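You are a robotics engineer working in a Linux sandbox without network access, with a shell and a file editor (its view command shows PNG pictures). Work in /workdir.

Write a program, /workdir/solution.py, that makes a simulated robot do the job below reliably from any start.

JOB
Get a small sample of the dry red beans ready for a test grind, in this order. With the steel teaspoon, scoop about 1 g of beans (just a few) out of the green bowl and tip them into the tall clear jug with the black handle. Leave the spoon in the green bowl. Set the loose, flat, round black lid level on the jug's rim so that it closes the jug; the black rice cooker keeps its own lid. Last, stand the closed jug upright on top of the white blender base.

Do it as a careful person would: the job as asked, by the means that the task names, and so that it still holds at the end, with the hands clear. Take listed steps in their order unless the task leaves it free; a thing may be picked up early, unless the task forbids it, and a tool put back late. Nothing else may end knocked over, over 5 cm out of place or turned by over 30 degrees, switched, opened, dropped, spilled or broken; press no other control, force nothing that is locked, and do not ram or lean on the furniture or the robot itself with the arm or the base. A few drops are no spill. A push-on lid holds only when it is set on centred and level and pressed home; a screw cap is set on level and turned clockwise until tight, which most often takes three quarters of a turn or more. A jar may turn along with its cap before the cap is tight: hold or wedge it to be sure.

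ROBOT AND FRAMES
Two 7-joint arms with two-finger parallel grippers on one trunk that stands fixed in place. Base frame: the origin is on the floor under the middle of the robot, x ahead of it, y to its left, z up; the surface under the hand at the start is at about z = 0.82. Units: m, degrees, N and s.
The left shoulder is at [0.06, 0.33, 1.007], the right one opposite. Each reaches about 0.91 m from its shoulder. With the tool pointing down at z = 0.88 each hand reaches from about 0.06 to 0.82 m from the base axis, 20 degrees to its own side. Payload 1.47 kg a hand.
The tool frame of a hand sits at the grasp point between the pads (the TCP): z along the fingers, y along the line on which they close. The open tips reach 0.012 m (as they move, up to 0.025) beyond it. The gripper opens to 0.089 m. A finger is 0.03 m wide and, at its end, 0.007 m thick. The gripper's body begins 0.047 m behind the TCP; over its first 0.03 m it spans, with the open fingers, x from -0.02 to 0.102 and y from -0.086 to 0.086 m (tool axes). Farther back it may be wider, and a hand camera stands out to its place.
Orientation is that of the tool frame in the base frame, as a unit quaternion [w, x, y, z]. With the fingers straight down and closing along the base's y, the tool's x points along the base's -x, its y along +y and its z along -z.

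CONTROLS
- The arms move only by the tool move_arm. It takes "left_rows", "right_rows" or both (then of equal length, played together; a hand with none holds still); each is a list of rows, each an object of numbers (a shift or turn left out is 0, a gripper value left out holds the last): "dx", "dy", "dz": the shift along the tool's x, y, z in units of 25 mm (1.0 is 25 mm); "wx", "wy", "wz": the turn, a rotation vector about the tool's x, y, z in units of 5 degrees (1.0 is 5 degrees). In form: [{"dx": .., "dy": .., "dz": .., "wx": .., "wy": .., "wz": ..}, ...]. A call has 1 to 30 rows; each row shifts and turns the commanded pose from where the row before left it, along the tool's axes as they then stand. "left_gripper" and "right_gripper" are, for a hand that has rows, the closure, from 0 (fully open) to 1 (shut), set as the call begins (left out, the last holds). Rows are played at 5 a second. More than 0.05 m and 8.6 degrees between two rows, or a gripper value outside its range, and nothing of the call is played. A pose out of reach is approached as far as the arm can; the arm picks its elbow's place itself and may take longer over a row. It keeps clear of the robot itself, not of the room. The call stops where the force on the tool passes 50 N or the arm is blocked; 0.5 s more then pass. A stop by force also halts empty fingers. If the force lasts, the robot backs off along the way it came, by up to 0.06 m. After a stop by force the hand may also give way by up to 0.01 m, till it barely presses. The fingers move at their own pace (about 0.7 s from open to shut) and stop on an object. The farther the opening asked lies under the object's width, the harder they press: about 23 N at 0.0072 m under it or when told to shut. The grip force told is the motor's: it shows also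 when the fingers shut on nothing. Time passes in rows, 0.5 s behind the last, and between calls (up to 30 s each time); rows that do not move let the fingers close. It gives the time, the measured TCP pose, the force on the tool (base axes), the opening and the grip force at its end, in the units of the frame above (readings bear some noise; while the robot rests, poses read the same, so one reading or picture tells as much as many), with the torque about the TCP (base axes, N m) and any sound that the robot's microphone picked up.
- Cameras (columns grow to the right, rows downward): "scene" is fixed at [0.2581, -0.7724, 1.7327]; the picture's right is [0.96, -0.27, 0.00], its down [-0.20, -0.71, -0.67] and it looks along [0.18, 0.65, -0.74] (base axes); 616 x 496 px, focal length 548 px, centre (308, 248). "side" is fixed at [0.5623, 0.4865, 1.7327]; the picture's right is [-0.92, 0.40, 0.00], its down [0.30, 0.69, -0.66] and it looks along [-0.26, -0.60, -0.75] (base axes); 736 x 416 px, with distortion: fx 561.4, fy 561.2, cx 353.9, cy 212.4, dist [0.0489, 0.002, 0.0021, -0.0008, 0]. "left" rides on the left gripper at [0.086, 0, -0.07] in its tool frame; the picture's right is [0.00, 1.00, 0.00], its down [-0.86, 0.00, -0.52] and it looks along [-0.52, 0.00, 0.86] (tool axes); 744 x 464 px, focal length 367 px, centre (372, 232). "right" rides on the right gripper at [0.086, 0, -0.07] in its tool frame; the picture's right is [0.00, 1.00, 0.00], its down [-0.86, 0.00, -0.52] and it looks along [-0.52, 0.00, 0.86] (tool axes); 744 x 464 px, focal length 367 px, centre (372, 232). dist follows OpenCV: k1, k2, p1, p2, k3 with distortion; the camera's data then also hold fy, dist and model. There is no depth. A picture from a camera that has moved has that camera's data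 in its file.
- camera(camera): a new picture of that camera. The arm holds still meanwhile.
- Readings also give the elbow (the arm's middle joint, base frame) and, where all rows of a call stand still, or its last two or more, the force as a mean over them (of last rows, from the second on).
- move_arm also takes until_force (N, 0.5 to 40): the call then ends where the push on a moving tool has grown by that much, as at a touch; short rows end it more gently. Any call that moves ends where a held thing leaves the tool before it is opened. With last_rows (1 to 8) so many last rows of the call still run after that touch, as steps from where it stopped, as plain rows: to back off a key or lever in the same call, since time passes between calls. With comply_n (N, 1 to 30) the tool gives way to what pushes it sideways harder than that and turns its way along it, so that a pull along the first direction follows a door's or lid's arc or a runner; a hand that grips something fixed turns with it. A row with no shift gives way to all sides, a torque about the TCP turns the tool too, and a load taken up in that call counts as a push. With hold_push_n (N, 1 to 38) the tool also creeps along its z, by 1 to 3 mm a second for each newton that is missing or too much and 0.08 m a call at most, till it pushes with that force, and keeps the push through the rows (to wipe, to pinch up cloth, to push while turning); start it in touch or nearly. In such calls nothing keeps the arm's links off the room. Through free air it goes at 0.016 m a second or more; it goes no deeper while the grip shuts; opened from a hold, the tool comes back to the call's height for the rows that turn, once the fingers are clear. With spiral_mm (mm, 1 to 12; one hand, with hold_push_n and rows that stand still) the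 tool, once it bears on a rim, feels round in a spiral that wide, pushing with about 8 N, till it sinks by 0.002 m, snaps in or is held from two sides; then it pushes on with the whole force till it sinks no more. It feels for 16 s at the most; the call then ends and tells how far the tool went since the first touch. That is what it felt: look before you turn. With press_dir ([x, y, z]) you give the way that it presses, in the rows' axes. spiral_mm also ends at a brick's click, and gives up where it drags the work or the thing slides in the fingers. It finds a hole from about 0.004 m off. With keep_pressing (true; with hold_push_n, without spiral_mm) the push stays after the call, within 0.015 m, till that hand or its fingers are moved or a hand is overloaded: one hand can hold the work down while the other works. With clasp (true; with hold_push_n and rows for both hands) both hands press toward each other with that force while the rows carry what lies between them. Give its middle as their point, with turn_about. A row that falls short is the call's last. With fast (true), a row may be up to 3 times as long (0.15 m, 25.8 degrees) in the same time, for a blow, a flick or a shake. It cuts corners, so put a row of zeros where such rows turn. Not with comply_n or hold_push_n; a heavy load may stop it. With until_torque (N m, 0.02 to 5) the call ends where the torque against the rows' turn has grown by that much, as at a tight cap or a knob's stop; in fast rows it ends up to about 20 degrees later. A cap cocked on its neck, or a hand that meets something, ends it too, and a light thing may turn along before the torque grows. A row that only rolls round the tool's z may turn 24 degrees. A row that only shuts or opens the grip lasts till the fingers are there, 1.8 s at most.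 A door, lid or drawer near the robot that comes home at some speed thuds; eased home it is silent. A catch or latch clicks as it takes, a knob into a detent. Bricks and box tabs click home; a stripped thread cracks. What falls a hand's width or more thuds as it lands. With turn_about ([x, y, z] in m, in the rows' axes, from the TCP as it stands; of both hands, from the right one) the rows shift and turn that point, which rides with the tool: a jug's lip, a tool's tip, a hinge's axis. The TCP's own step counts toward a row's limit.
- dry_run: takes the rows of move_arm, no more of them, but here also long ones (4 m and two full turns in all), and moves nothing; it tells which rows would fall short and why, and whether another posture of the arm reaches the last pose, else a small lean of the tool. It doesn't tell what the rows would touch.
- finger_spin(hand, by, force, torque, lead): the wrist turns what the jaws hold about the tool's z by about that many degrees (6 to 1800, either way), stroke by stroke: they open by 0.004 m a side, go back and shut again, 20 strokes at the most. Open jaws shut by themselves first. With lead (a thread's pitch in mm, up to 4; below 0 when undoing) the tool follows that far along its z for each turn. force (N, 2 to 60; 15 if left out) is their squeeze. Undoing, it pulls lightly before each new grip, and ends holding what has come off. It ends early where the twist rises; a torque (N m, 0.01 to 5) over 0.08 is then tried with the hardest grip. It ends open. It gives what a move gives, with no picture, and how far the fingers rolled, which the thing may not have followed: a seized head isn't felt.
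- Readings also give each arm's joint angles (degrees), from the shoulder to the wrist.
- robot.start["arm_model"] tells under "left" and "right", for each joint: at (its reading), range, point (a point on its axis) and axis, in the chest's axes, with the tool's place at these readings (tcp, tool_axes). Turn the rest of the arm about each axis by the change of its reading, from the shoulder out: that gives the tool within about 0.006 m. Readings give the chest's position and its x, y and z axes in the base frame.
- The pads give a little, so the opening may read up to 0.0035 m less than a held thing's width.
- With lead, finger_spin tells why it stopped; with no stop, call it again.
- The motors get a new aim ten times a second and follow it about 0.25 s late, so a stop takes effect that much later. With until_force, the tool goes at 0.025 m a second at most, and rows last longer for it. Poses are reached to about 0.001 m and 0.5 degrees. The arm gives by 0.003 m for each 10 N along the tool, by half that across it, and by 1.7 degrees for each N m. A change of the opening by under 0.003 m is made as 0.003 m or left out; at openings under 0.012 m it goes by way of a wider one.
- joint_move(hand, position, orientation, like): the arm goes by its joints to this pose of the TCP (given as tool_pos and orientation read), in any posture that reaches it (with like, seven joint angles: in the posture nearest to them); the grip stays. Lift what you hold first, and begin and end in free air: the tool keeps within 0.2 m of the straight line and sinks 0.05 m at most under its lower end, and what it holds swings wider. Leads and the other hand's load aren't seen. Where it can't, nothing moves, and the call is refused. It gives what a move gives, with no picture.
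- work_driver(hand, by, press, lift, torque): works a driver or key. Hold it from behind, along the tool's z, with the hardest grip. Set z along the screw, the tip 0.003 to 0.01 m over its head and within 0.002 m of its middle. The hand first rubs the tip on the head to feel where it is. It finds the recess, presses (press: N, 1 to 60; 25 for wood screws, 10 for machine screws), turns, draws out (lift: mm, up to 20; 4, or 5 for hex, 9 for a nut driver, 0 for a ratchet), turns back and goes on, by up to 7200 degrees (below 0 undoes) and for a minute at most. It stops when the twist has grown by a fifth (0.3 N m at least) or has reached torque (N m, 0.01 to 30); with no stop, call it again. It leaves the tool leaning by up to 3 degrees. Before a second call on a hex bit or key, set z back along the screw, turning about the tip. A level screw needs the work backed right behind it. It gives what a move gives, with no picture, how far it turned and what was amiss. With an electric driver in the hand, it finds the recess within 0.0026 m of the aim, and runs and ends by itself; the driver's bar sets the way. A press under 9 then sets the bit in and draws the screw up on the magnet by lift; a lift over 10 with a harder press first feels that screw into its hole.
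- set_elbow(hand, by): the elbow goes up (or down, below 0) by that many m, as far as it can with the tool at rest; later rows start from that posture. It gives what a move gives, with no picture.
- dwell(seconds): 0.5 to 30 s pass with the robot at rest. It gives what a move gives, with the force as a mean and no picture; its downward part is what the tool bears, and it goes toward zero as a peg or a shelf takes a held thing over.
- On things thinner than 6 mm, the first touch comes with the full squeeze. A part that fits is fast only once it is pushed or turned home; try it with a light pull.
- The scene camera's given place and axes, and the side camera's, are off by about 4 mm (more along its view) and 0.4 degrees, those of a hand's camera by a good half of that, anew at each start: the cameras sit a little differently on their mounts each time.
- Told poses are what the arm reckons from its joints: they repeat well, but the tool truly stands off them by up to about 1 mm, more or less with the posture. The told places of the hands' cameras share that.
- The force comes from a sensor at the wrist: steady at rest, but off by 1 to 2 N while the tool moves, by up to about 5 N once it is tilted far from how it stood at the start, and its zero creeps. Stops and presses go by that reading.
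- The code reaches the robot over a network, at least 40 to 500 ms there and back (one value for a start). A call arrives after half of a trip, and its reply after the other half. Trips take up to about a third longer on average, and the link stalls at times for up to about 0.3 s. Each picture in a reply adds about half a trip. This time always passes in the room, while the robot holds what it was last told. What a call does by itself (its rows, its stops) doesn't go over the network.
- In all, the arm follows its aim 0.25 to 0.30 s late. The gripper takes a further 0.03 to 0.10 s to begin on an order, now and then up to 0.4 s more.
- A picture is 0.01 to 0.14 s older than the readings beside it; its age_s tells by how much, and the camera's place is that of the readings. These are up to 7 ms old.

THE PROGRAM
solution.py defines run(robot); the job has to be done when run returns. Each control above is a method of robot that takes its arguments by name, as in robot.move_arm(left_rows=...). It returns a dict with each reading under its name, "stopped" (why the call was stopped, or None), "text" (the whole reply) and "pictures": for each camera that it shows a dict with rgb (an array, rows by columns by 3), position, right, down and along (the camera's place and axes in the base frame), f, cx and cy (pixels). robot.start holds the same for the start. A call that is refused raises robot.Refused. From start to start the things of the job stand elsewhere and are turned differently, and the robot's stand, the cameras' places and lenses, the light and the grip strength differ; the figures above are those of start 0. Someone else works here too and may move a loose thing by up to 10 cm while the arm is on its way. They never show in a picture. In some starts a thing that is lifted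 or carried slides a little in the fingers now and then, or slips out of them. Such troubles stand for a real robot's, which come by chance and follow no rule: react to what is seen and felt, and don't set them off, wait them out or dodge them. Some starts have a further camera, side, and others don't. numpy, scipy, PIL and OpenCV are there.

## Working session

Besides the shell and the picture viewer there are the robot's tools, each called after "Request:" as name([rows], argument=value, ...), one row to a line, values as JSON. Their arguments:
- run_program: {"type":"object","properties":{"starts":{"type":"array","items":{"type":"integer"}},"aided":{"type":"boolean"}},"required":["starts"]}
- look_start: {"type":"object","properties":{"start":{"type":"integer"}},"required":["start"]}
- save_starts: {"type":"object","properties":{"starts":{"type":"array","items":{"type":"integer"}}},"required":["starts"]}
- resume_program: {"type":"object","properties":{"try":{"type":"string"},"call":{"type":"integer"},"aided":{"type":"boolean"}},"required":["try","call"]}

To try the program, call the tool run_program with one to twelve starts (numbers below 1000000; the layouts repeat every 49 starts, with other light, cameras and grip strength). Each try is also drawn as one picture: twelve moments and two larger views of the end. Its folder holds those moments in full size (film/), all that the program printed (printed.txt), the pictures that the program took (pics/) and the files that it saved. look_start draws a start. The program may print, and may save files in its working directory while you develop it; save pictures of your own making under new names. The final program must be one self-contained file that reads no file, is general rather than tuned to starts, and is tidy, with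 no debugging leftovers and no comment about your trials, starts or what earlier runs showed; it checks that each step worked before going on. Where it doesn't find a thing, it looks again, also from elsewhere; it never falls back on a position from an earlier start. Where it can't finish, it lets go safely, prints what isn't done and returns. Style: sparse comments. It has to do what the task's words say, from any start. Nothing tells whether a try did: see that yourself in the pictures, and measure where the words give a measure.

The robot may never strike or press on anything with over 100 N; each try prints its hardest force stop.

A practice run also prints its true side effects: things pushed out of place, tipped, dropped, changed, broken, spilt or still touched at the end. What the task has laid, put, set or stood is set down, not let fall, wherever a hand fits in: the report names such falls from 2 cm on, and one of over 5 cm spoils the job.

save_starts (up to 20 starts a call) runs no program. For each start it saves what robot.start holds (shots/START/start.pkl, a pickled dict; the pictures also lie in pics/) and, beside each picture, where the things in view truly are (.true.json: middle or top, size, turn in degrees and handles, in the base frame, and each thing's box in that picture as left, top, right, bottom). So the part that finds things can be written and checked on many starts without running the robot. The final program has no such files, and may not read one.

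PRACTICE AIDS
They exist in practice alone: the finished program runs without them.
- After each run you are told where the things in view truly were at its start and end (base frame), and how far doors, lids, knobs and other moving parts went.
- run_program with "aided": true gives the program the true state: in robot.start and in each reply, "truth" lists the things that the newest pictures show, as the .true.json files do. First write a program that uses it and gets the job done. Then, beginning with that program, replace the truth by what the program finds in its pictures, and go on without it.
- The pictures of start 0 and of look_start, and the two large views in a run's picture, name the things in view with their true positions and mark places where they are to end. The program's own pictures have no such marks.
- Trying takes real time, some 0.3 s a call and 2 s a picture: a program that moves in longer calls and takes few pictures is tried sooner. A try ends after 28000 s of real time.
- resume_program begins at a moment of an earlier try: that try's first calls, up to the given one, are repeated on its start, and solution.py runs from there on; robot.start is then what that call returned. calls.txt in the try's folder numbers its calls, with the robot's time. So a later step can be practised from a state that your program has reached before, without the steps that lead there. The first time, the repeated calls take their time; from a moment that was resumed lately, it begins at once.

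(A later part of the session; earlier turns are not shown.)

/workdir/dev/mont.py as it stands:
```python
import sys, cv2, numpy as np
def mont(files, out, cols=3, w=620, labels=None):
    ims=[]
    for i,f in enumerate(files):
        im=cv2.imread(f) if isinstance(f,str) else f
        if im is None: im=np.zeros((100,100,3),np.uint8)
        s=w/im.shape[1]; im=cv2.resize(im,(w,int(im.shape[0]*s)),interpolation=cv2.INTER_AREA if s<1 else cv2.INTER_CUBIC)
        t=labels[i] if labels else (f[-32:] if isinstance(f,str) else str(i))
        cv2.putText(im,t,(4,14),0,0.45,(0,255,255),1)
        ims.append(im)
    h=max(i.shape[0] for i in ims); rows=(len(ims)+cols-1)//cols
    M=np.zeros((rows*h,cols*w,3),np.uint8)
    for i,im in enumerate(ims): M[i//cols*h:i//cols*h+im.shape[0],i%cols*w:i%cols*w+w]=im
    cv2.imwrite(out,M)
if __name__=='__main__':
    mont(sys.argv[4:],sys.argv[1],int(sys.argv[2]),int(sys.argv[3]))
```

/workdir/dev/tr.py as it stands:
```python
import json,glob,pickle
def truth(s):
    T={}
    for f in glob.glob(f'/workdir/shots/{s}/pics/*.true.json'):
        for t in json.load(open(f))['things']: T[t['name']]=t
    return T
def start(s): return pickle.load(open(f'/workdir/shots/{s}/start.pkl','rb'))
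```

```bash
cd /workdir; python3 - <<'E'
import sys; sys.path.insert(0,'dev')
from tr import *
import numpy as np
for s in range(52):
    d=start(s); T=truth(s)
    print(s,d['left_tool_pos'],np.round(d['left_orientation'],2),d['right_tool_pos'],np.round(d['right_orientation'],2),d['chest position'],list(d['pictures']), [ (n,t['centre']) for n,t in T.items() if n not in ['teaspoon','plastic bowl','blender jug','blender lid','blender','rice cooker heat dial']])
for s in range(8):
    d=start(s)
    print(d['left_joint angles'],d['right_joint angles'],[(c,p['rgb'].shape,p['f'],p.get('dist')) for c,p in d['pictures'].items()], d['arm_model']['left']['point'][0])
E
python3 dev/mont.py tmp/m.png 4 480 $(for i in 1 2 3 4 7 10 14 20; do echo shots/$i/pics/000_right.png shots/$i/pics/000_left.png; done)
```

```text
0 [0.3873, 0.0579, 1.2088] [0. 0. 1. 0.] [0.3262, -0.2164, 1.2822] [0. 0. 1. 0.] [-0.0001, -0.0, 1.0071] ['scene', 'right', 'left', 'side'] [('rice cooker lid', [0.663, 0.246, 1.035]), ('plastic mug', [0.348, 0.242, 0.868])]
1 [0.3404, 0.193, 1.2471] [0. 0. 1. 0.] [0.3105, -0.079, 1.2448] [0. 0. 1. 0.] [-0.0001, 0.0001, 1.0071] ['scene', 'right', 'left', 'side'] [('plastic mug', [0.464, 0.396, 0.868])]
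2 [0.3064, 0.244, 1.2534] [0. 0. 1. 0.] [0.3127, -0.0689, 1.273] [0. 0. 1. 0.] [-0.0001, 0.0, 1.0071] ['scene', 'right', 'left', 'side'] [('plastic mug', [0.304, 0.396, 0.868]), ('rice cooker lid', [0.619, 0.4, 1.035])]
3 [0.2686, 0.1743, 1.3097] [-0.  0.  1.  0.] [0.3842, -0.0732, 1.1833] [-0.  0.  1. -0.] [0.0001, 0.0001, 1.007] ['scene', 'right', 'left', 'side'] [('blender drive', [0.583, -0.003, 0.966]), ('blender speed dial', [0.676, -0.003, 0.905])]
4 [0.3065, 0.0935, 1.2973] [0. 0. 1. 0.] [0.2819, -0.1517, 1.2886] [0. 0. 1. 0.] [0.0001, 0.0, 1.0071] ['scene', 'right', 'left', 'side'] []
5 [0.3806, 0.091, 1.1838] [0. 0. 1. 0.] [0.335, -0.2036, 1.2513] [ 0.  0.  1. -0.] [0.0, -0.0, 1.007] ['scene', 'right', 'left', 'side'] [('plastic mug', [0.448, 0.324, 0.868]), ('rice cooker lid', [0.663, 0.198, 1.035]), ('rice cooker', [0.663, 0.198, 0.915]), ('blender drive', [0.697, -0.096, 0.966])]
6 [0.3815, 0.0851, 1.2037] [-0.  0.  1.  0.] [0.3386, -0.197, 1.2215] [0. 0. 1. 0.] [-0.0, -0.0002, 1.0069] ['scene', 'right', 'left', 'side'] [('rice cooker lid', [0.663, 0.225, 1.035]), ('plastic mug', [0.448, 0.351, 0.868]), ('blender speed dial', [0.636, -0.051, 0.905]), ('blender drive', [0.728, -0.039, 0.966]), ('rice cooker', [0.663, 0.225, 0.915])]
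7 [0.3607, 0.1531, 1.2478] [0. 0. 1. 0.] [0.3518, -0.1704, 1.2615] [0. 0. 1. 0.] [-0.0001, -0.0, 1.0069] ['scene', 'right', 'left', 'side'] [('rice cooker lid', [0.663, 0.34, 1.035]), ('plastic mug', [0.348, 0.336, 0.868]), ('blender speed dial', [0.615, 0.099, 0.905]), ('blender drive', [0.684, 0.038, 0.966])]
8 [0.3168, 0.0486, 1.2552] [0. 0. 1. 0.] [0.3368, -0.1994, 1.2453] [0. 0. 1. 0.] [0.0001, 0.0, 1.007] ['scene', 'right', 'left', 'side'] [('plastic mug', [0.348, 0.211, 0.868]), ('blender speed dial', [0.597, -0.092, 0.905])]
9 [0.3704, 0.1268, 1.2068] [0. 0. 1. 0.] [0.2983, -0.119, 1.2831] [0. 0. 1. 0.] [0.0002, -0.0, 1.007] ['scene', 'right', 'left', 'side'] [('plastic mug', [0.391, 0.296, 0.868]), ('rice cooker lid', [0.706, 0.3, 1.035])]
10 [0.3414, 0.1909, 1.2712] [0. 0. 1. 0.] [0.3615, -0.1499, 1.23] [0. 0. 1. 0.] [0.0001, 0.0, 1.0069] ['scene', 'right', 'left', 'side'] [('plastic mug', [0.398, 0.308, 0.868])]
11 [0.3113, 0.0738, 1.2772] [0. 0. 1. 0.] [0.4144, -0.265, 1.2112] [0. 0. 1. 0.] [0.0, -0.0001, 1.0069] ['scene', 'right', 'left', 'side'] [('plastic mug', [0.398, 0.211, 0.868])]
12 [0.3648, 0.1427, 1.2076] [0. 0. 1. 0.] [0.309, -0.0856, 1.2587] [0. 0. 1. 0.] [-0.0, 0.0001, 1.0069] ['scene', 'right', 'left', 'side'] []
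13 [0.2864, 0.2676, 1.278] [0. 0. 1. 0.] [0.3273, -0.3297, 1.2294] [0. 0. 1. 0.] [0.0001, -0.0, 1.007] ['scene', 'right', 'left', 'side'] []
14 [0.3463, 0.183, 1.213] [0. 0. 1. 0.] [0.2922, -0.1311, 1.2664] [0. 0. 1. 0.] [0.0001, 0.0001, 1.0069] ['scene', 'right', 'left', 'side'] [('plastic mug', [0.412, 0.346, 0.868])]
15 [0.2946, 0.127, 1.2913] [0. 0. 1. 0.] [0.2781, -0.1593, 1.2903] [0. 0. 1. 0.] [-0.0001, -0.0002, 1.007] ['scene', 'right', 'left', 'side'] []
16 [0.3614, 0.1525, 1.2391] [ 0. -0.  1.  0.] [0.3067, -0.0918, 1.2494] [-0.  0.  1.  0.] [0.0001, -0.0001, 1.0069] ['scene', 'right', 'left', 'side'] [('plastic mug', [0.397, 0.332, 0.868])]
17 [0.32, 0.2252, 1.2067] [ 0. -0.  1.  0.] [0.3088, -0.0854, 1.2776] [0. 0. 1. 0.] [0.0001, -0.0, 1.0072] ['scene', 'right', 'left', 'side'] [('plastic mug', [0.458, 0.396, 0.868])]
18 [0.2807, 0.154, 1.2944] [0. 0. 1. 0.] [0.3832, -0.0807, 1.1831] [-0.  0.  1. -0.] [-0.0001, 0.0001, 1.007] ['scene', 'right', 'left', 'side'] [('blender speed dial', [0.717, -0.127, 0.905])]
19 [0.2639, 0.1824, 1.2991] [ 0. -0.  1.  0.] [0.31, -0.0808, 1.2534] [0. 0. 1. 0.] [0.0001, 0.0, 1.007] ['scene', 'right', 'left', 'side'] []
20 [0.2785, 0.1575, 1.2973] [-0.  0.  1.  0.] [0.3151, -0.0585, 1.2817] [0. 0. 1. 0.] [-0.0001, -0.0001, 1.0072] ['scene', 'right', 'left', 'side'] []
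21 [0.3573, 0.1601, 1.2595] [0. 0. 1. 0.] [0.3593, -0.155, 1.2173] [0. 0. 1. 0.] [0.0, 0.0001, 1.0071] ['scene', 'right', 'left', 'side'] [('plastic mug', [0.395, 0.346, 0.868])]
22 [0.3617, 0.1494, 1.2051] [-0.  0.  1.  0.] [0.38, -0.0973, 1.2164] [ 0.  0.  1. -0.] [-0.0001, 0.0001, 1.0072] ['scene', 'right', 'left', 'side'] [('blender drive', [0.625, -0.097, 0.966]), ('plastic mug', [0.348, 0.363, 0.868]), ('rice cooker lid', [0.663, 0.367, 1.035])]
23 [0.2957, 0.1232, 1.3088] [0. 0. 1. 0.] [0.3398, -0.1951, 1.2087] [0. 0. 1. 0.] [0.0001, -0.0, 1.007] ['scene', 'right', 'left', 'side'] [('blender drive', [0.675, -0.22, 0.966])]
24 [0.2939, 0.1274, 1.2805] [0. 0. 1. 0.] [0.3045, -0.1002, 1.2556] [0. 0. 1. 0.] [-0.0, -0.0002, 1.0071] ['scene', 'right', 'left', 'side'] []
25 [0.3154, 0.0563, 1.2718] [0. 0. 1. 0.] [0.33, -0.2106, 1.219] [ 0.  0.  1. -0.] [0.0002, 0.0, 1.0069] ['scene', 'right', 'left', 'side'] [('blender drive', [0.644, -0.257, 0.966]), ('plastic mug', [0.348, 0.211, 0.868])]
26 [0.3848, 0.0713, 1.1831] [0. 0. 1. 0.] [0.2812, -0.1531, 1.3119] [0. 0. 1. 0.] [0.0001, 0.0001, 1.0069] ['scene', 'right', 'left', 'side'] [('plastic mug', [0.448, 0.375, 0.868]), ('rice cooker lid', [0.663, 0.249, 1.035]), ('blender drive', [0.666, -0.149, 0.966]), ('rice cooker', [0.663, 0.249, 0.915])]
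27 [0.2789, 0.1582, 1.3101] [ 0.  0.  1. -0.] [0.3641, -0.144, 1.2144] [0. 0. 1. 0.] [-0.0, 0.0, 1.0071] ['scene', 'right', 'left', 'side'] [('blender drive', [0.657, -0.115, 0.966]), ('blender speed dial', [0.582, -0.061, 0.905])]
28 [0.3128, 0.0694, 1.2823] [0. 0. 1. 0.] [0.2699, -0.1725, 1.2957] [-0.  0.  1. -0.] [-0.0, -0.0, 1.007] ['scene', 'right', 'left', 'side'] []
29 [0.3563, 0.1623, 1.2546] [0. 0. 1. 0.] [0.2918, -0.1319, 1.281] [0. 0. 1. 0.] [0.0, 0.0002, 1.0069] ['scene', 'right', 'left', 'side'] [('plastic mug', [0.466, 0.296, 0.868])]
30 [0.3826, 0.0836, 1.1834] [0. 0. 1. 0.] [0.3226, -0.2218, 1.2083] [0. 0. 1. 0.] [0.0, -0.0, 1.0069] ['scene', 'right', 'left', 'side'] [('plastic mug', [0.447, 0.367, 0.868]), ('rice cooker lid', [0.663, 0.241, 1.035]), ('rice cooker', [0.663, 0.241, 0.915]), ('blender drive', [0.718, -0.103, 0.966])]
31 [0.3588, 0.1577, 1.2647] [0. 0. 1. 0.] [0.3568, -0.161, 1.2049] [0. 0. 1. 0.] [0.0001, 0.0002, 1.0072] ['scene', 'right', 'left', 'side'] [('plastic mug', [0.442, 0.346, 0.868])]
32 [0.2955, 0.2568, 1.2316] [-0.  0.  1.  0.] [0.327, -0.3297, 1.2292] [ 0. -0.  1. -0.] [-0.0, -0.0002, 1.0071] ['scene', 'right', 'left', 'side'] [('plastic mug', [0.348, 0.457, 0.868])]
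33 [0.375, 0.1125, 1.1828] [0. 0. 1. 0.] [0.255, -0.1945, 1.3045] [-0.  0.  1.  0.] [0.0001, -0.0001, 1.0069] ['scene', 'right', 'left', 'side'] [('plastic mug', [0.448, 0.346, 0.868]), ('rice cooker lid', [0.663, 0.22, 1.035]), ('blender drive', [0.681, -0.037, 0.966]), ('rice cooker', [0.663, 0.22, 0.915]), ('blender speed dial', [0.69, 0.055, 0.905])]
34 [0.3859, 0.0652, 1.1832] [-0.  0.  1.  0.] [0.2531, -0.1952, 1.3128] [-0.  0.  1.  0.] [-0.0, -0.0001, 1.0071] ['scene', 'right', 'left', 'side'] [('plastic mug', [0.448, 0.36, 0.868]), ('rice cooker lid', [0.663, 0.234, 1.035]), ('rice cooker', [0.663, 0.234, 0.915]), ('blender drive', [0.731, -0.117, 0.966])]
35 [0.3753, 0.1116, 1.2376] [0. 0. 1. 0.] [0.3548, -0.1665, 1.2144] [0. 0. 1. 0.] [0.0001, 0.0001, 1.007] ['scene', 'right', 'left', 'side'] [('rice cooker lid', [0.663, 0.251, 1.035]), ('plastic mug', [0.348, 0.247, 0.868]), ('blender drive', [0.672, -0.216, 0.966]), ('blender speed dial', [0.631, -0.133, 0.905])]
36 [0.5271, 0.0652, 1.1829] [-0.  0.  1.  0.] [0.2974, -0.2544, 1.2629] [0. 0. 1. 0.] [0.0001, -0.0001, 1.0069] ['scene', 'right', 'left', 'side'] [('rice cooker lid', [0.713, 0.181, 1.035]), ('rice cooker', [0.713, 0.181, 0.915]), ('plastic mug', [0.498, 0.307, 0.868])]
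37 [0.3202, -0.0057, 1.2401] [0. 0. 1. 0.] [0.275, -0.2789, 1.2296] [0. 0. 1. 0.] [-0.0, 0.0002, 1.0069] ['scene', 'right', 'left', 'side'] [('plastic mug', [0.348, 0.174, 0.868]), ('blender drive', [0.606, -0.332, 0.966]), ('rice cooker lid', [0.663, 0.178, 1.035])]
38 [0.3185, 0.0304, 1.2651] [0. 0. 1. 0.] [0.2709, -0.1708, 1.2882] [0. 0. 1. 0.] [-0.0, -0.0001, 1.007] ['scene', 'right', 'left', 'side'] []
39 [0.3168, 0.0514, 1.2347] [ 0. -0.  1.  0.] [0.2856, -0.2682, 1.2189] [0. 0. 1. 0.] [-0.0002, 0.0, 1.007] ['scene', 'right', 'left', 'side'] [('plastic mug', [0.348, 0.172, 0.868]), ('rice cooker lid', [0.663, 0.176, 1.035])]
40 [0.3874, 0.0566, 1.2421] [ 0.  0.  1. -0.] [0.2586, -0.1884, 1.2981] [-0. -0.  1.  0.] [0.0001, -0.0002, 1.0071] ['scene', 'right', 'left', 'side'] [('rice cooker lid', [0.663, 0.236, 1.035]), ('plastic mug', [0.347, 0.232, 0.868])]
41 [0.3016, 0.1081, 1.2885] [ 0.  0.  1. -0.] [0.2926, -0.1306, 1.2912] [0. 0. 1. 0.] [-0.0002, 0.0001, 1.0071] ['scene', 'right', 'left', 'side'] []
42 [0.3786, 0.0999, 1.2241] [0. 0. 1. 0.] [0.3604, -0.1525, 1.2195] [0. 0. 1. 0.] [0.0001, 0.0, 1.0071] ['scene', 'right', 'left', 'side'] [('plastic mug', [0.398, 0.291, 0.868]), ('rice cooker lid', [0.713, 0.295, 1.035])]
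43 [0.3507, 0.1746, 1.22] [ 0.  0.  1. -0.] [0.293, -0.1307, 1.2988] [0. 0. 1. 0.] [0.0001, -0.0001, 1.007] ['scene', 'right', 'left', 'side'] [('plastic mug', [0.409, 0.346, 0.868])]
44 [0.3768, 0.1058, 1.2105] [0. 0. 1. 0.] [0.2774, -0.1617, 1.2965] [0. 0. 1. 0.] [0.0001, 0.0, 1.007] ['scene', 'right', 'left', 'side'] [('rice cooker lid', [0.663, 0.278, 1.035]), ('plastic mug', [0.348, 0.274, 0.868])]
45 [0.3069, 0.0908, 1.2797] [0. 0. 1. 0.] [0.3456, -0.183, 1.2286] [ 0.  0.  1. -0.] [0.0002, 0.0001, 1.0071] ['scene', 'right', 'left', 'side'] []
46 [0.3195, 0.0227, 1.2135] [0. 0. 1. 0.] [0.2478, -0.3032, 1.3128] [0. 0. 1. 0.] [0.0001, 0.0001, 1.0069] ['scene', 'right', 'left', 'side'] [('plastic mug', [0.448, 0.246, 0.868]), ('rice cooker lid', [0.663, 0.12, 1.035])]
47 [0.4626, -0.0028, 1.227] [0. 0. 1. 0.] [0.2913, -0.2615, 1.2095] [0. 0. 1. 0.] [-0.0, -0.0, 1.0068] ['scene', 'right', 'left', 'side'] [('rice cooker lid', [0.663, 0.208, 1.035]), ('plastic mug', [0.348, 0.204, 0.868]), ('rice cooker', [0.663, 0.208, 0.915])]
48 [0.3116, 0.0748, 1.2475] [0. 0. 1. 0.] [0.3089, -0.2406, 1.2781] [0. 0. 1. 0.] [-0.0, -0.0001, 1.0068] ['scene', 'right', 'left', 'side'] [('plastic mug', [0.347, 0.226, 0.868]), ('rice cooker lid', [0.663, 0.23, 1.035]), ('blender speed dial', [0.546, -0.323, 0.905])]
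49 [0.3133, 0.0697, 1.2873] [0. 0. 1. 0.] [0.3237, -0.2188, 1.2288] [-0.  0.  1. -0.] [0.0, 0.0001, 1.0071] ['scene', 'right', 'left', 'side'] []
50 [0.3608, 0.1519, 1.2325] [0. 0. 1. 0.] [0.3027, -0.1056, 1.2645] [0. 0. 1. 0.] [0.0002, 0.0001, 1.0072] ['scene', 'right', 'left', 'side'] []
51 [0.3276, 0.2157, 1.2346] [ 0.  0.  1. -0.] [0.3148, -0.0595, 1.2727] [0. 0. 1. 0.] [0.0001, 0.0, 1.0071] ['scene', 'right', 'left', 'side'] [('rice cooker lid', [0.619, 0.4, 1.035]), ('plastic mug', [0.304, 0.396, 0.868]), ('blender drive', [0.651, 0.116, 0.966])]
[34.6, -3.8, 4.8, 80.7, 0.3, 103.0, -140.6] [76.3, -26.4, -29.6, 81.8, -14.8, 120.5, -138.4] [('scene', (496, 616, 3), 547.7, None), ('right', (464, 744, 3), 367.0, None), ('left', (464, 744, 3), 367.0, None), ('side', (416, 736, 3), 561.4, array([ 0.0489,  0.002 ,  0.0021, -0.0008,  0.    ]))] [0.06, 0.33, 0.0]
[73.2, -26.1, -28.6, 89.7, -13.3, 113.0, -138.2] [39.3, -13.7, 4.4, 84.1, 1.1, 109.5, -136.1] [('scene', (496, 616, 3), 655.1, None), ('right', (464, 744, 3), 367.0, None), ('left', (464, 744, 3), 367.0, None), ('side', (416, 736, 3), 391.8, array([ 0.0489,  0.002 ,  0.0021, -0.0008,  0.    ]))] [0.06, 0.33, 0.0]
[72.5, -35.7, -25.5, 93.7, -16.6, 118.2, -136.8] [41.0, -8.3, 4.1, 73.2, 0.6, 115.0, -134.7] [('scene', (496, 616, 3), 558.8, None), ('right', (464, 744, 3), 367.0, None), ('left', (464, 744, 3), 367.0, None), ('side', (416, 736, 3), 468.7, array([ 0.0489,  0.002 ,  0.0021, -0.0008,  0.    ]))] [0.06, 0.33, 0.0]
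[54.5, -21.2, -10.0, 76.3, -4.5, 124.8, -137.4] [33.6, -8.2, 4.2, 90.0, 0.6, 98.3, -142.2] [('scene', (496, 616, 3), 628.2, None), ('right', (464, 744, 3), 367.0, None), ('left', (464, 744, 3), 367.0, None), ('side', (416, 736, 3), 463.8, array([ 0.0489,  0.002 ,  0.0021, -0.0008,  0.    ]))] [0.06, 0.33, 0.0]
[35.3, -8.6, 6.8, 68.3, 1.2, 120.2, -137.4] [50.5, -20.5, -7.2, 80.9, -2.9, 119.4, -137.6] [('scene', (496, 616, 3), 610.2, None), ('right', (464, 744, 3), 367.0, None), ('left', (464, 744, 3), 367.0, None), ('side', (416, 736, 3), 407.8, array([ 0.0489,  0.002 ,  0.0021, -0.0008,  0.    ]))] [0.06, 0.33, 0.0]
[42.1, -11.0, -4.5, 92.7, -0.9, 98.2, -142.5] [70.7, -26.8, -27.1, 89.6, -13.1, 114.1, -139.2] [('scene', (496, 616, 3), 557.0, None), ('right', (464, 744, 3), 367.0, None), ('left', (464, 744, 3), 367.0, None), ('side', (416, 736, 3), 561.4, array([ 0.0489,  0.002 ,  0.0021, -0.0008,  0.    ]))] [0.06, 0.33, 0.0]
[34.8, -8.4, 2.2, 86.5, 0.3, 102.0, -143.1] [72.4, -29.8, -27.9, 97.0, -14.3, 109.3, -137.1] [('scene', (496, 616, 3), 528.9, None), ('right', (464, 744, 3), 367.0, None), ('left', (464, 744, 3), 367.0, None), ('side', (416, 736, 3), 561.4, array([ 0.0489,  0.002 ,  0.0021, -0.0008,  0.    ]))] [0.06, 0.33, 0.0]
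[64.3, -16.5, -24.7, 84.1, -7.2, 110.7, -142.1] [77.6, -20.4, -32.6, 82.4, -11.9, 114.4, -138.4] [('scene', (496, 616, 3), 528.2, None), ('right', (464, 744, 3), 367.0, None), ('left', (464, 744, 3), 367.0, None), ('side', (416, 736, 3), 445.6, array([ 0.0489,  0.002 ,  0.0021, -0.0008,  0.    ]))] [0.06, 0.33, 0.0]
```

View /workdir/tmp/m.png

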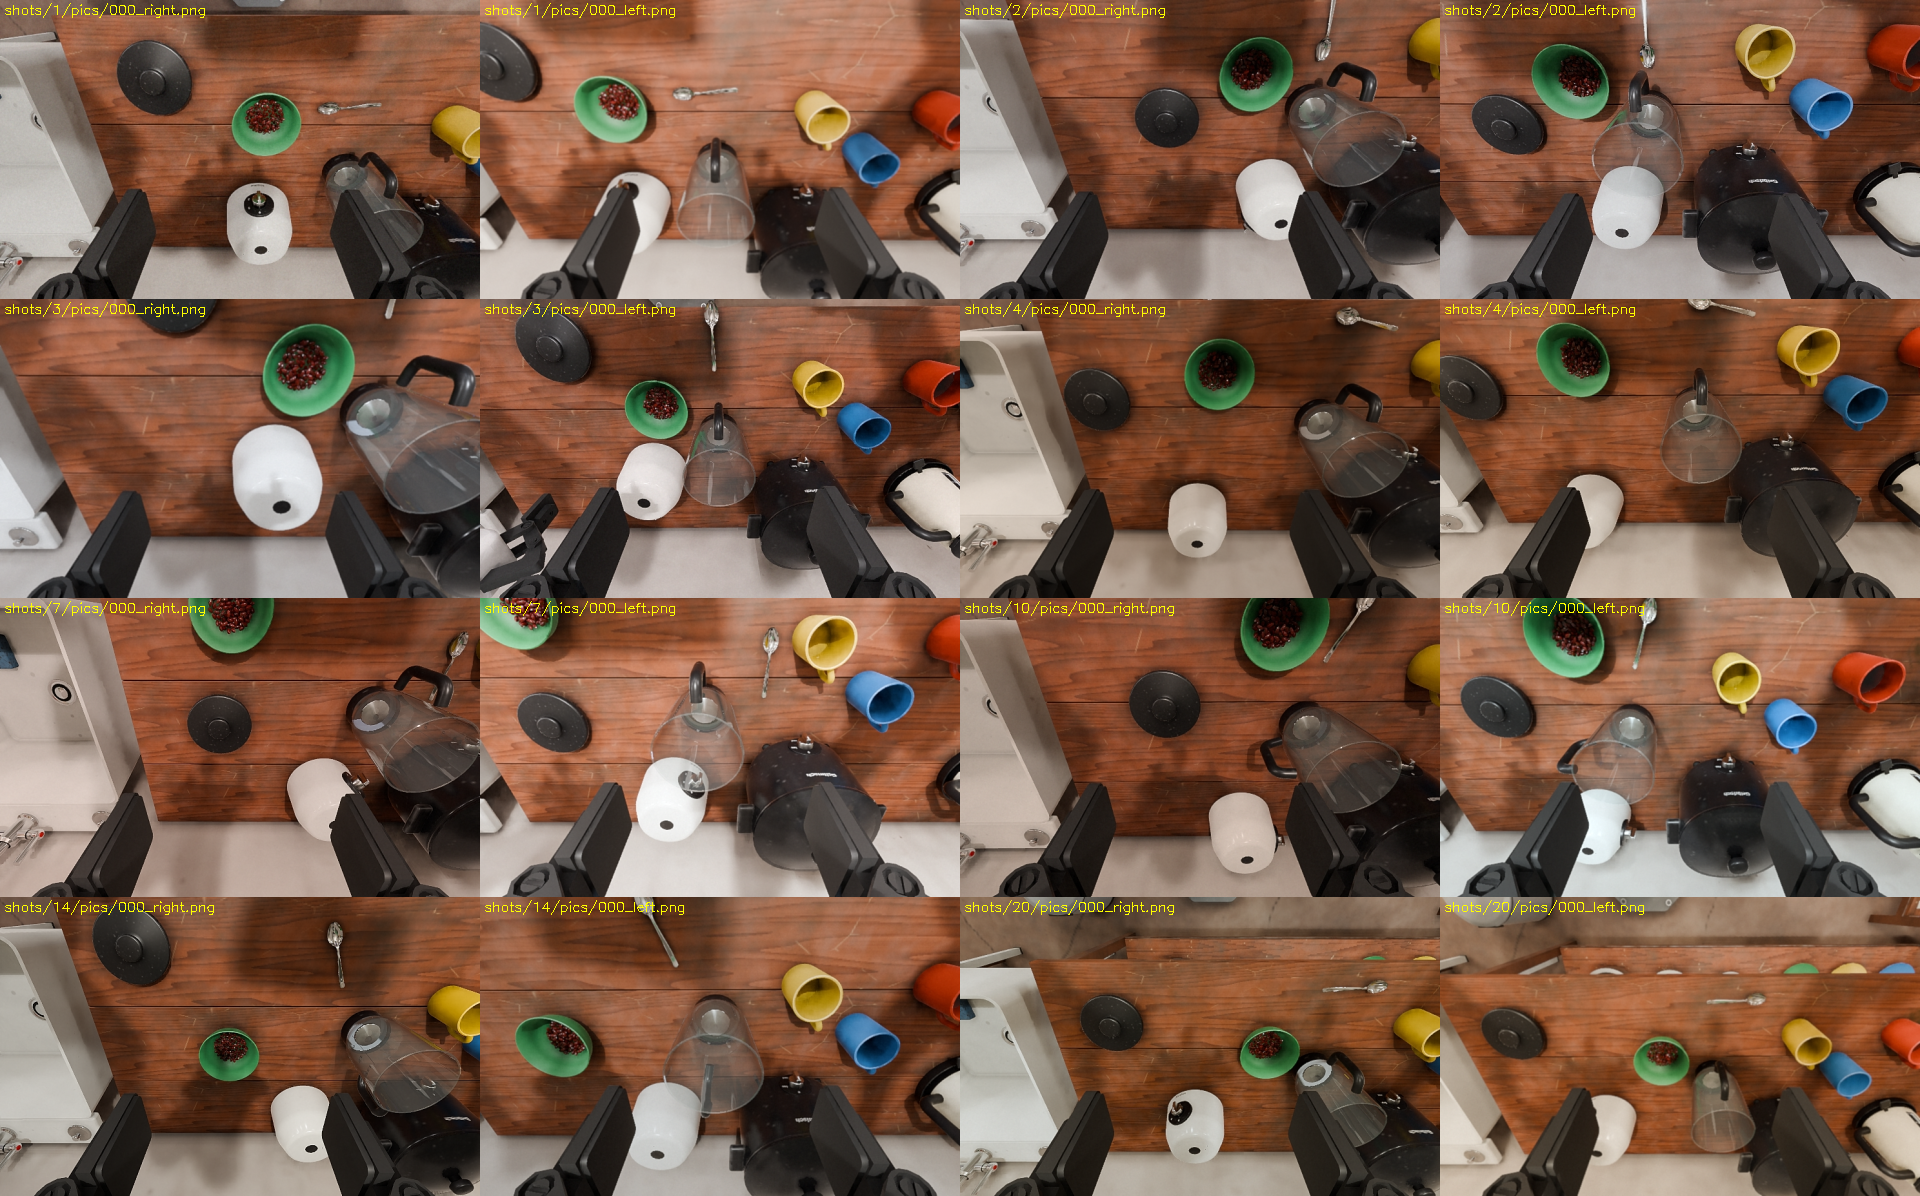

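```bash
cd /workdir; cat > dev/base.py <<'E'
import numpy as np, cv2, json, pickle, time
from scipy.spatial.transform import Rotation as Rot

CAM_AT = np.array([0.086, 0.0, -0.07])
CAM_AXES = np.array([[0, 1, 0], [-0.8561, 0, -0.5169], [-0.5169, 0, 0.8561]]).T
def unit(v):
    v = np.asarray(v, float); return v / np.linalg.norm(v)
def rot(axis, deg):
    return Rot.from_rotvec(unit(axis) * np.radians(deg)).as_matrix()
def quat_to_mat(q):
    return Rot.from_quat([q[1], q[2], q[3], q[0]]).as_matrix()
def mat_to_quat(R):
    x, y, z, w = Rot.from_matrix(R).as_quat(); return [float(w), float(x), float(y), float(z)]
DOWN = np.diag([-1.0, 1.0, -1.0])
def tool(yaw, lean=0.0):
    """camera on the side opposite to yaw; lean>0 swings the fingers towards yaw"""
    return rot([0, 0, 1], yaw) @ rot([0, 1, 0], -lean) @ DOWN
def project(pic, P):
    d = np.asarray(P, float) - pic['position']
    z = d @ np.asarray(pic['along'])
    return np.stack([pic['cx'] + pic['f'] * (d @ np.asarray(pic['right'])) / z, pic['cy'] + pic['f'] * (d @ np.asarray(pic['down'])) / z], -1)
def ray(pic, uv):
    uv = np.asarray(uv, float)
    return (np.asarray(pic['along']) + ((uv[..., :1] - pic['cx']) / pic['f']) * np.asarray(pic['right']) + ((uv[..., 1:] - pic['cy']) / pic['f']) * np.asarray(pic['down']))
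def on_plane(pic, uv, z):
    d = ray(pic, uv); o = np.asarray(pic['position'])
    return o + d * ((z - o[2]) / d[..., 2:])
def tri(obs):
    A = np.zeros((3, 3)); b = np.zeros(3)
    for pic, uv in obs:
        d = unit(ray(pic, uv)); M = np.eye(3) - np.outer(d, d); A += M; b += M @ np.asarray(pic['position'])
    return np.linalg.solve(A, b)

class Rig:
    def __init__(s, robot):
        s.r = robot; s.last = robot.start
    def pose(s, h):
        return np.array(s.last[h + '_tool_pos']), quat_to_mat(s.last[h + '_orientation'])
    def force(s, h): return np.array(s.last[h + '_contact_force'])
    def call(s, name, **kw):
        r = getattr(s.r, name)(**kw)
        if 'left_tool_pos' in r: s.last = r
        return r
    def rows(s, h, way, step=0.04, turn=8.0):
        p, R = s.pose(h); rows = []
        for p1, R1 in way:
            p1 = np.asarray(p1, float); w = Rot.from_matrix(R.T @ R1).as_rotvec()
            n = max(1, int(np.ceil(max(np.linalg.norm(p1 - p) / step, np.degrees(np.linalg.norm(w)) / turn))))
            d = (p1 - p) / n; dR = Rot.from_rotvec(w / n).as_matrix()
            for i in range(n):
                rows.append(dict(zip(('dx', 'dy', 'dz', 'wx', 'wy', 'wz'), map(float, np.r_[R.T @ d / 0.025, np.degrees(w / n) / 5]))))
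                R = R @ dR
            p = p1
        return rows
    def path(s, h, way, step=0.04, turn=8.0, grip=None, **kw):
        rows = s.rows(h, way, step, turn)
        if grip is not None: kw[h + '_gripper'] = grip
        for i in range(0, len(rows), 30):
            r = s.call('move_arm', **{h + '_rows': rows[i:i + 30]}, **kw)
            if r['stopped']:
                print('STOP', r['stopped']); break
        return r
    def go(s, h, p, R=None, **kw):
        R = s.pose(h)[1] if R is None else R
        r = s.path(h, [(p, R)], **kw)
        q, Q = s.pose(h)
        print(f'go {h} t={r["time"]}', np.round(p, 4), 'err', np.round(q - p, 4), round(np.degrees(Rot.from_matrix(Q.T @ R).magnitude()), 1), s.last[h + '_joint angles'], 'F', s.last[h + '_contact_force'])
        return r
    def jump(s, h, p, R, like=None):
        kw = {} if like is None else dict(like=[float(a) for a in like])
        try:
            r = s.call('joint_move', hand=h, position=[float(a) for a in p], orientation=mat_to_quat(R), **kw)
        except s.r.Refused as e:
            print('refused', e); return None
        print(f'jump {h} t={r["time"]}', np.round(p, 4), 'err', np.round(s.pose(h)[0] - p, 4), s.last[h + '_joint angles'], r['stopped'])
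        return r
    def grip(s, h, c, n=1):
        r = s.call('move_arm', **{h + '_rows': [{'dx': 0.0}] * n, h + '_gripper': c})
        print('grip', c, r[h + '_gripper_width'], r[h + '_grasp_force'], r[h + '_contact_force'], r[h + '_ft_torque'])
        return r
    def shot(s, c):
        r = s.call('camera', camera=c)
        return r['pictures'][c]
    def aim(s, cam, target, yaw=None, flip=False):
        a = unit(np.asarray(target, float) - cam)
        if yaw is None: yaw = np.degrees(np.arctan2(a[1], a[0]))
        right = np.array([-np.sin(np.radians(yaw)), np.cos(np.radians(yaw)), 0]) * (-1 if flip else 1)
        right = unit(right - a * (a @ right))
        R = np.stack([right, np.cross(a, right), a], 1) @ CAM_AXES.T
        R = Rot.from_matrix(R).as_matrix()
        return np.asarray(cam) - R @ CAM_AT, R
def truth_of(r):
    t = r.get('truth')
    if isinstance(t, dict): t = t.get('things', t)
    return {x['name']: x for x in t} if t else {}
E
cat > dev/e1.py <<'E'
def run(robot):
    g = Rig(robot)
    print(robot.start.keys())
    print(robot.start.get('truth'))
    print(dir(robot))
    r = g.go('right', [0.33, -0.3, 1.15], tool(0))
    print(r['text']); print(r.keys(), r.get('pictures', {}).keys())
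    r = g.call('camera', camera='right'); print(r['text'], r.keys())
    # spoon, bowl, jug from above
    g.go('left', [0.36, 0.06, 1.10], tool(0)); g.shot('left')
    g.go('left', [0.27, 0.06, 1.08], tool(0)); g.shot('left')
    g.go('left', [0.25, 0.06, 0.92], tool(0, -20)); g.shot('left')
    g.go('left', [0.25, 0.10, 1.15], tool(0))
    g.go('left', [0.25, 0.3, 1.2], tool(0))
    g.go('right', [0.41, -0.114, 1.10], tool(0, -20)); g.shot('right')
    g.go('right', [0.385, -0.134, 0.95], tool(90, 0)); g.shot('right')
    g.go('right', [0.42, -0.317, 0.97], tool(90, 0))
    g.go('right', [0.42, -0.317, 0.93], tool(0, 0)); g.shot('right')
    g.go('right', [0.42, -0.317, 1.1], tool(0, 0))
    g.go('right', [0.42, -0.25, 1.0], tool(85, 45)); g.shot('right')
    g.go('right', [0.42, -0.2, 1.0], tool(85, 55)); g.shot('right'); g.shot('scene'); g.shot('side')
    g.go('right', [0.42, -0.3, 1.15], tool(0, 50)); g.shot('right')
    g.go('right', [0.42, -0.3, 1.25], tool(0, 80)); g.shot('right')
    g.go('right', [0.42, -0.15, 1.3], tool(15, 80)); g.shot('right')
    r = g.call('dwell', seconds=2); print(r['text'])
    r = g.call('dry_run', right_rows=[{'dz': 30.0}]); print(r)
E
cat dev/base.py dev/e1.py > solution.py
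```

```text
(no output)
```

Request:
run_program(starts=[0], aided=true)

```text
start 0: the program ran to its end; ended at 39 s after 32 calls; force stops 0; side effects: none; picture: runs/004_start0/film.png
truly, at the start (base frame, m): teaspoon middle [0.279, 0.057, 0.827], turned 121.0 degrees; plastic bowl middle [0.39, -0.114, 0.85], turned 180.0 degrees; blender jug middle [0.445, 0.026, 0.923], turned 180.0 degrees; blender lid middle [0.416, -0.317, 0.839], turned -121.0 degrees; blender middle [0.685, -0.29, 0.895], turned -23.0 degrees; rice cooker lid middle [0.663, 0.246, 1.035], turned -90.0 degrees; plastic mug middle [0.348, 0.242, 0.868], turned 20.0 degrees; rice cooker heat dial middle [0.533, 0.246, 0.872], turned to 210.0 degrees (shut 210.0, open 0.0)
truly, at the end (base frame, m): teaspoon middle [0.279, 0.057, 0.827], turned 121.0 degrees; plastic bowl middle [0.39, -0.114, 0.85], turned 180.0 degrees; blender jug middle [0.445, 0.026, 0.923], turned 180.0 degrees; blender lid middle [0.436, -0.29, 0.839], turned -146.0 degrees; blender middle [0.685, -0.29, 0.895], turned -23.0 degrees; plastic mug middle [0.348, 0.242, 0.868], turned 20.0 degrees; plastic mug middle [0.448, 0.372, 0.868], turned 20.0 degrees; rice cooker heat dial middle [0.533, 0.246, 0.872], turned to 210.0 degrees (shut 210.0, open 0.0); right food cupboard door middle [0.557, -0.3, 1.694], turned to 0.0 degrees (shut 0.0, open 108.0); left food cupboard door middle [0.557, -0.001, 1.694], turned to 0.0 degrees (shut 0.0, open 108.0); blender drive middle [0.685, -0.29, 0.966], turned to -0.0 degrees (shut 0.0, open 180.0)
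truly, parts that move: rice cooker heat dial turns from 210 (shut) to 0 (open) degrees: 210 at the start, 210 to 210 on the way, 210 at the end; blender drive turns from 0 (shut) to 180 (open) degrees: -0 at the start, -0 to -0 on the way, -0 at the end; blender speed dial turns from 0 (shut) to 120 (open) degrees: 0 at the start, 0 to 0 on the way, 0 at the end; left food cupboard door turns from 0 (shut) to 108 (open) degrees: 0 at the start, 0 to 0 on the way, 0 at the end; right food cupboard door turns from 0 (shut) to 108 (open) degrees: 0 at the start, 0 to 0 on the way, 0 at the end
would fall short: row 1 (row 1: the arm is stretched; short by 0.261 m and 0.0 degrees; no clear posture reaches the last pose from here)', 'right hand would fall short': 'row 1 (row 1: the arm is stretched; short by 0.261 m and 0.0 degrees; no clear posture reaches the last pose from here)', 'truth': [{'name': 'teaspoon', 'centre': [0.279, 0.057, 0.827], 'size': [0.14, 0.029, 0.014], 'yaw': 121.0, 'tilt': 0, 'foot_top_z': [0.82, 0.834], 'handles': [[0.289, 0.04, 0.827]]}, {'name': 'plastic bowl', 'centre': [0.39, -0.114, 0.85], 'size': [0.14, 0.136, 0.061], 'yaw': 180.0, 'tilt': 0, 'foot_top_z': [0.82, 0.881]}, {'name': 'blender jug', 'centre': [0.445, 0.026, 0.923], 'size': [0.19, 0.136, 0.205], 'yaw': 180.0, 'tilt': 0, 'foot_top_z': [0.82, 1.025], 'handles': [[0.362, 0.026, 0.947]]}, {'name': 'blender lid', 'centre': [0.436, -0.29, 0.839], 'size': [0.148, 0.144, 0.039], 'yaw': -146.0, 'tilt': 0, 'foot_top_z': [0.82, 0.859], 'handles': [[0.436, -0.29, 0.853]]}, {'name': 'blender', 'centre': [0.685, -0.29, 0.895], 'size': [0.17, 0.17, 0.15], 'yaw': -23.0, 'tilt': 0, 'foot_top_z': [0.82, 0.97]}, {'name': 'plastic mug', 'centre': [0.348, 0.242, 0.868], 'size': [0.117, 0.078, 0.095], 'yaw':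 20.0, 'tilt': 0, 'foot_top_z': [0.82, 0.915], 'handles': [[0.396, 0.26, 0.874]]}, {'name': 'plastic mug', 'centre': [0.448, 0.372, 0.868], 'size': [0.117, 0.078, 0.095], 'yaw': 20.0, 'tilt': 0, 'foot_top_z': [0.82, 0.915], 'handles': [[0.496, 0.39, 0.874]]}, {'name': 'plastic mug', 'centre': [0.348, 0.502, 0.868], 'size': [0.117, 0.078, 0.095], 'yaw': 20.0, 'tilt': 0, 'foot_top_z': [0.82, 0.915], 'handles': [[0.396, 0.52, 0.874]]}, {'name': 'rice cooker heat dial', 'centre': [0.533, 0.246, 0.872], 'handles': [[0.534, 0.246, 0.872]], 'moves': 'turns', 'axis': [-1.0, 0.0, 0.0], 'pivot': [0.543, 0.246, 0.872], 'now': 210.0, 'shut_open': [210.0, 0.0]}, {'name': 'right food cupboard door', 'centre': [0.557, -0.3, 1.694], 'handles': [[0.524, -0.187, 1.54]], 'moves': 'turns', 'axis': [0.0, 0.0, 1.0], 'pivot': [0.548, -0.449, 1.695], 'now': 0.0, 'shut_open': [0.0, 108.0]}, {'name': 'left food cupboard door', 'centre': [0.557, -0.001, 1.694], 'handles': [[0.524, -0.114, 1.54]], 'moves': 'turns', 'axis': [0.0, 0.0, -1.0], 'pivot': [0.548, 0.148, 1.695], 'now': 0.0, 'shut_open': [0.0, 108.0]}, {'name': 'blender drive', 'centre': [0.685, -0.29, 0.966], 'moves': 'turns', 'axis': [0.0, 0.0, 1.0], 'pivot': [0.685, -0.29, 0.971], 'now': -0.0, 'shut_open': [0.0, 180.0]}], 'pictures': {}}
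```

```bash
cd /workdir; ls runs runs/004_start0 runs/004_start0/*/; cut -c1-400 runs/004_start0/printed.txt | head -90; cat runs/004_start0/calls.txt | head -8; python3 dev/mont.py tmp/m.png 3 640 $(ls runs/004_start0/pics/*.png | tail -n +5)
```

```text
runs:
004_start0

runs/004_start0:
calls.txt
film
film.png
pics
printed.txt
solution.py

runs/004_start0/film/:
00_0s.png
01_5s.png
02_5s.png
03_11s.png
04_17s.png
05_17s.png
06_24s.png
07_24s.png
08_29s.png
09_34s.png
10_34s.png
11_39s.png

runs/004_start0/pics/:
000_left.json
000_left.png
000_right.json
000_right.png
000_scene.json
000_scene.png
000_side.json
000_side.png
002_right.json
002_right.png
004_left.json
004_left.png
006_left.json
006_left.png
009_left.json
009_left.png
014_right.json
014_right.png
017_right.json
017_right.png
020_right.json
020_right.png
024_right.json
024_right.png
026_right.json
026_right.png
027_scene.json
027_scene.png
028_side.json
028_side.png
030_right.json
030_right.png
032_right.json
032_right.png
035_right.json
035_right.png
dict_keys(['stopped', 'text', 'time', 'left_tool_pos', 'left_orientation', 'left_contact_force', 'left_ft_torque', 'left_gripper_width', 'left_grasp_force', 'left_joint angles', 'left_elbow', 'right_tool_pos', 'right_orientation', 'right_contact_force', 'right_ft_torque', 'right_gripper_width', 'right_grasp_force', 'right_joint angles', 'right_elbow', 'chest position', 'chest axes', 'truth', 'pict
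[{'name': 'teaspoon', 'centre': [0.279, 0.057, 0.827], 'size': [0.14, 0.029, 0.014], 'yaw': 121.0, 'tilt': 0, 'foot_top_z': [0.82, 0.834], 'handles': [[0.289, 0.04, 0.827]]}, {'name': 'plastic bowl', 'centre': [0.39, -0.114, 0.85], 'size': [0.14, 0.136, 0.061], 'yaw': 180.0, 'tilt': 0, 'foot_top_z': [0.82, 0.881]}, {'name': 'blender jug', 'centre': [0.445, 0.026, 0.923], 'size': [0.19, 0.136, 0.20
['Refused', '__class__', '__delattr__', '__dict__', '__dir__', '__doc__', '__eq__', '__firstlineno__', '__format__', '__ge__', '__getattr__', '__getattribute__', '__getstate__', '__gt__', '__hash__', '__init__', '__init_subclass__', '__le__', '__lt__', '__module__', '__ne__', '__new__', '__reduce__', '__reduce_ex__', '__repr__', '__setattr__', '__sizeof__', '__static_attributes__', '__str__', '__s
go right t=1.5 [ 0.33 -0.3   1.15] err [ 0.0002  0.0007 -0.0007] 0.1 [69.5, -50.1, -31.5, 117.1, -24.8, 106.9, -139.6] F [0.1, 0.2, -0.2]
time: 1.5
left_tool_pos: [0.3874, 0.0578, 1.2087]
left_orientation: [0.0, 0.001, 1.0, 0.0]
left_contact_force: [-0.2, -0.2, -0.3]
left_ft_torque: [0.02, -0.03, 0.0]
left_gripper_width: 0.0888
left_grasp_force: 0.1
left_joint angles: [34.6, -3.8, 4.8, 80.7, 0.3, 103.0, -140.6]
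left_elbow: [0.0849, 0.308, 1.303]
right_tool_pos: [0.3302, -0.2993, 1.1493]
right_orientation: [0.001, 0.0, 1.0, 0.0]
right_contact_force: [0.1, 0.2, -0.2]
right_ft_torque: [-0.02, 0.02, 0.01]
right_gripper_width: 0.0888
right_grasp_force: 0.0
right_joint angles: [69.5, -50.1, -31.5, 117.1, -24.8, 106.9, -139.6]
right_elbow: [0.0171, -0.5228, 1.2289]
right joints allow a turn about the tool's z of: [360.0, -90.0]
chest position: [-0.0, -0.0, 1.0071]
chest axes: [[1.0, -0.0001, -0.0001], [0.0001, 1.0, 0.0], [0.0001, 0.0, 1.0]]
dict_keys(['stopped', 'text', 'time', 'left_tool_pos', 'left_orientation', 'left_contact_force', 'left_ft_torque', 'left_gripper_width', 'left_grasp_force', 'left_joint angles', 'left_elbow', 'right_tool_pos', 'right_orientation', 'right_contact_force', 'right_ft_torque', 'right_gripper_width', 'right_grasp_force', 'right_joint angles', 'right_elbow', "right joints allow a turn about the tool's z 
taken dict_keys(['stopped', 'text', 'taken', 'truth', 'pictures'])
go left t=3.2 [0.36 0.06 1.1 ] err [ 0.0001 -0.0002 -0.0002] 0.0 [35.1, -14.2, 5.8, 109.9, 1.4, 84.3, -139.4] F [0.2, -0.2, 0.0]
go left t=4.9 [0.27 0.06 1.08] err [-0.0001  0.0003 -0.0002] 0.1 [38.6, -27.1, 10.3, 123.7, 4.6, 82.9, -132.7] F [-0.1, 0.0, -0.1]
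go left t=7.0 [0.25 0.06 0.92] err [-0.0003 -0.001   0.0006] 0.2 [39.9, -12.6, 5.5, 137.3, 16.0, 70.6, -142.2] F [-0.1, -0.1, -0.1]
go left t=9.3 [0.25 0.1  1.15] err [0.0003 0.002  0.0001] 0.6 [38.9, -32.6, 6.9, 116.0, 4.2, 96.2, -134.4] F [-0.1, 0.1, -0.5]
go left t=11.2 [0.25 0.3  1.2 ] err [ 0.001  -0.0002 -0.0001] 0.5 [35.9, -47.7, -10.8, 114.0, -8.4, 112.7, -155.0] F [0.0, -0.4, -0.2]
go right t=13.2 [ 0.41  -0.114  1.1  ] err [ 0.0004 -0.001  -0.0001] 0.2 [84.6, 5.7, -62.2, 90.3, 12.5, 105.6, -156.9] F [0.1, -0.3, 0.3]
go right t=16.9 [ 0.385 -0.134  0.95 ] err [-0.0016  0.0014 -0.0002] 0.5 [153.6, -113.9, -43.1, 127.7, -82.1, 140.4, -175.5] F [0.0, 0.1, 0.1]
go right t=18.2 [ 0.42  -0.317  0.97 ] err [-0.0352  0.1728 -0.0172] 0.2 [154.9, -115.8, -40.2, 127.7, -82.4, 143.9, -175.6] F [0.1, 0.0, -0.4]
go right t=21.4 [ 0.42  -0.317  0.93 ] err [-0.0005 -0.0003 -0.0007] 0.6 [104.6, -97.4, -58.3, 134.1, -72.1, 117.9, -118.4] F [-0.1, 0.1, 0.3]
go right t=23.5 [ 0.42  -0.317  1.1  ] err [-0.0002  0.0001  0.0003] 0.3 [113.9, -77.6, -42.9, 110.1, -56.2, 126.6, -119.3] F [0.1, -0.1, -0.2]
STOP stopped in row 8 (right hand): the arm was blocked (forearm on something outside); the commanded pose is now the measured one
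go right t=26.6 [ 0.42 -0.25  1.  ] err [-0.0004 -0.0314  0.0494] 44.4 [109.9, -105.8, -39.5, 131.2, -65.7, 112.5, -158.9] F [-0.1, 0.2, -0.7]
STOP stopped in row 3 (right hand): the arm was blocked; the commanded pose is now the measured one
go right t=28.1 [ 0.42 -0.2   1.  ] err [ 0.0003 -0.0736  0.046 ] 45.0 [108.4, -107.1, -41.0, 132.7, -65.8, 109.3, -162.8] F [0.2, 0.5, -1.0]
go right t=31.4 [ 0.42 -0.3   1.15] err [-0.0002 -0.0009  0.0001] 0.2 [98.5, -91.4, -27.0, 146.0, -83.0, 103.4, -119.6] F [0.1, 1.3, -2.0]
go right t=33.3 [ 0.42 -0.3   1.25] err [-0.0008  0.0013  0.0002] 0.2 [97.3, -96.6, -22.5, 153.9, -105.5, 91.6, -120.8] F [-0.8, 2.0, -2.6]
go right t=35.3 [ 0.42 -0.15  1.3 ] err [ 0.0012  0.0001 -0.0006] 0.4 [114.0, -77.3, -26.4, 140.3, -105.0, 86.1, -114.2] F [-0.4, 1.7, -3.1]
time: 38.4
left_tool_pos: [0.2511, 0.2999, 1.1998]
left_orientation: [0.001, 0.002, 1.0, -0.001]
left_contact_force: [-0.1, -0.4, -0.4]
left_mean force: [-0.08, -0.32, -0.32]
left_ft_torque: [0.05, -0.02, -0.01]
left_gripper_width: 0.0888
left_grasp_force: 0.1
left_joint angles: [36.0, -47.6, -10.8, 113.9, -8.5, 112.8, -154.9]
left_elbow: [-0.081, 0.4441, 1.2432]
right_tool_pos: [0.421, -0.1502, 1.2994]
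right_orientation: [0.635, -0.101, 0.761, 0.083]
right_contact_force: [-0.5, 1.8, -2.8]
right_mean force: [-0.49, 1.85, -2.97]
right_ft_torque: [0.13, -0.4, -0.25]
right_gripper_width: 0.0888
right_grasp_force: 0.0
right_joint angles: [114.0, -77.5, -26.4, 140.5, -105.2, 86.0, -114.2]
right_elbow: [0.1933, -0.573, 1.1161]
chest position: [-0.0001, -0.0, 1.0071]
chest axes: [[1.0, 0.0, 0.0], [0.0, 1.0, 0.0], [0.0, 0.0, 1.0]]
stops so far: 2
{'stopped': None, 'text': 'right hand would fall short: row 1 (row 1: the arm is stretched; short by 0.261 m and 0.0 degrees; no clear posture reaches the last pose from here)', 'right hand would fall short': 'row 1 (row 1: the arm is stretched; short by 0.261 m and 0.0 degrees; no clear posture reaches the last pose from here)', 'truth': [{'name': 'teaspoon', 'centre': [0.279, 0.057, 0.827], 'siz
1 1.5 s move_arm
2 1.7 s camera
3 3.2 s move_arm
4 3.5 s camera
5 4.9 s move_arm
6 5.2 s camera
7 7.0 s move_arm
8 7.2 s camera
```

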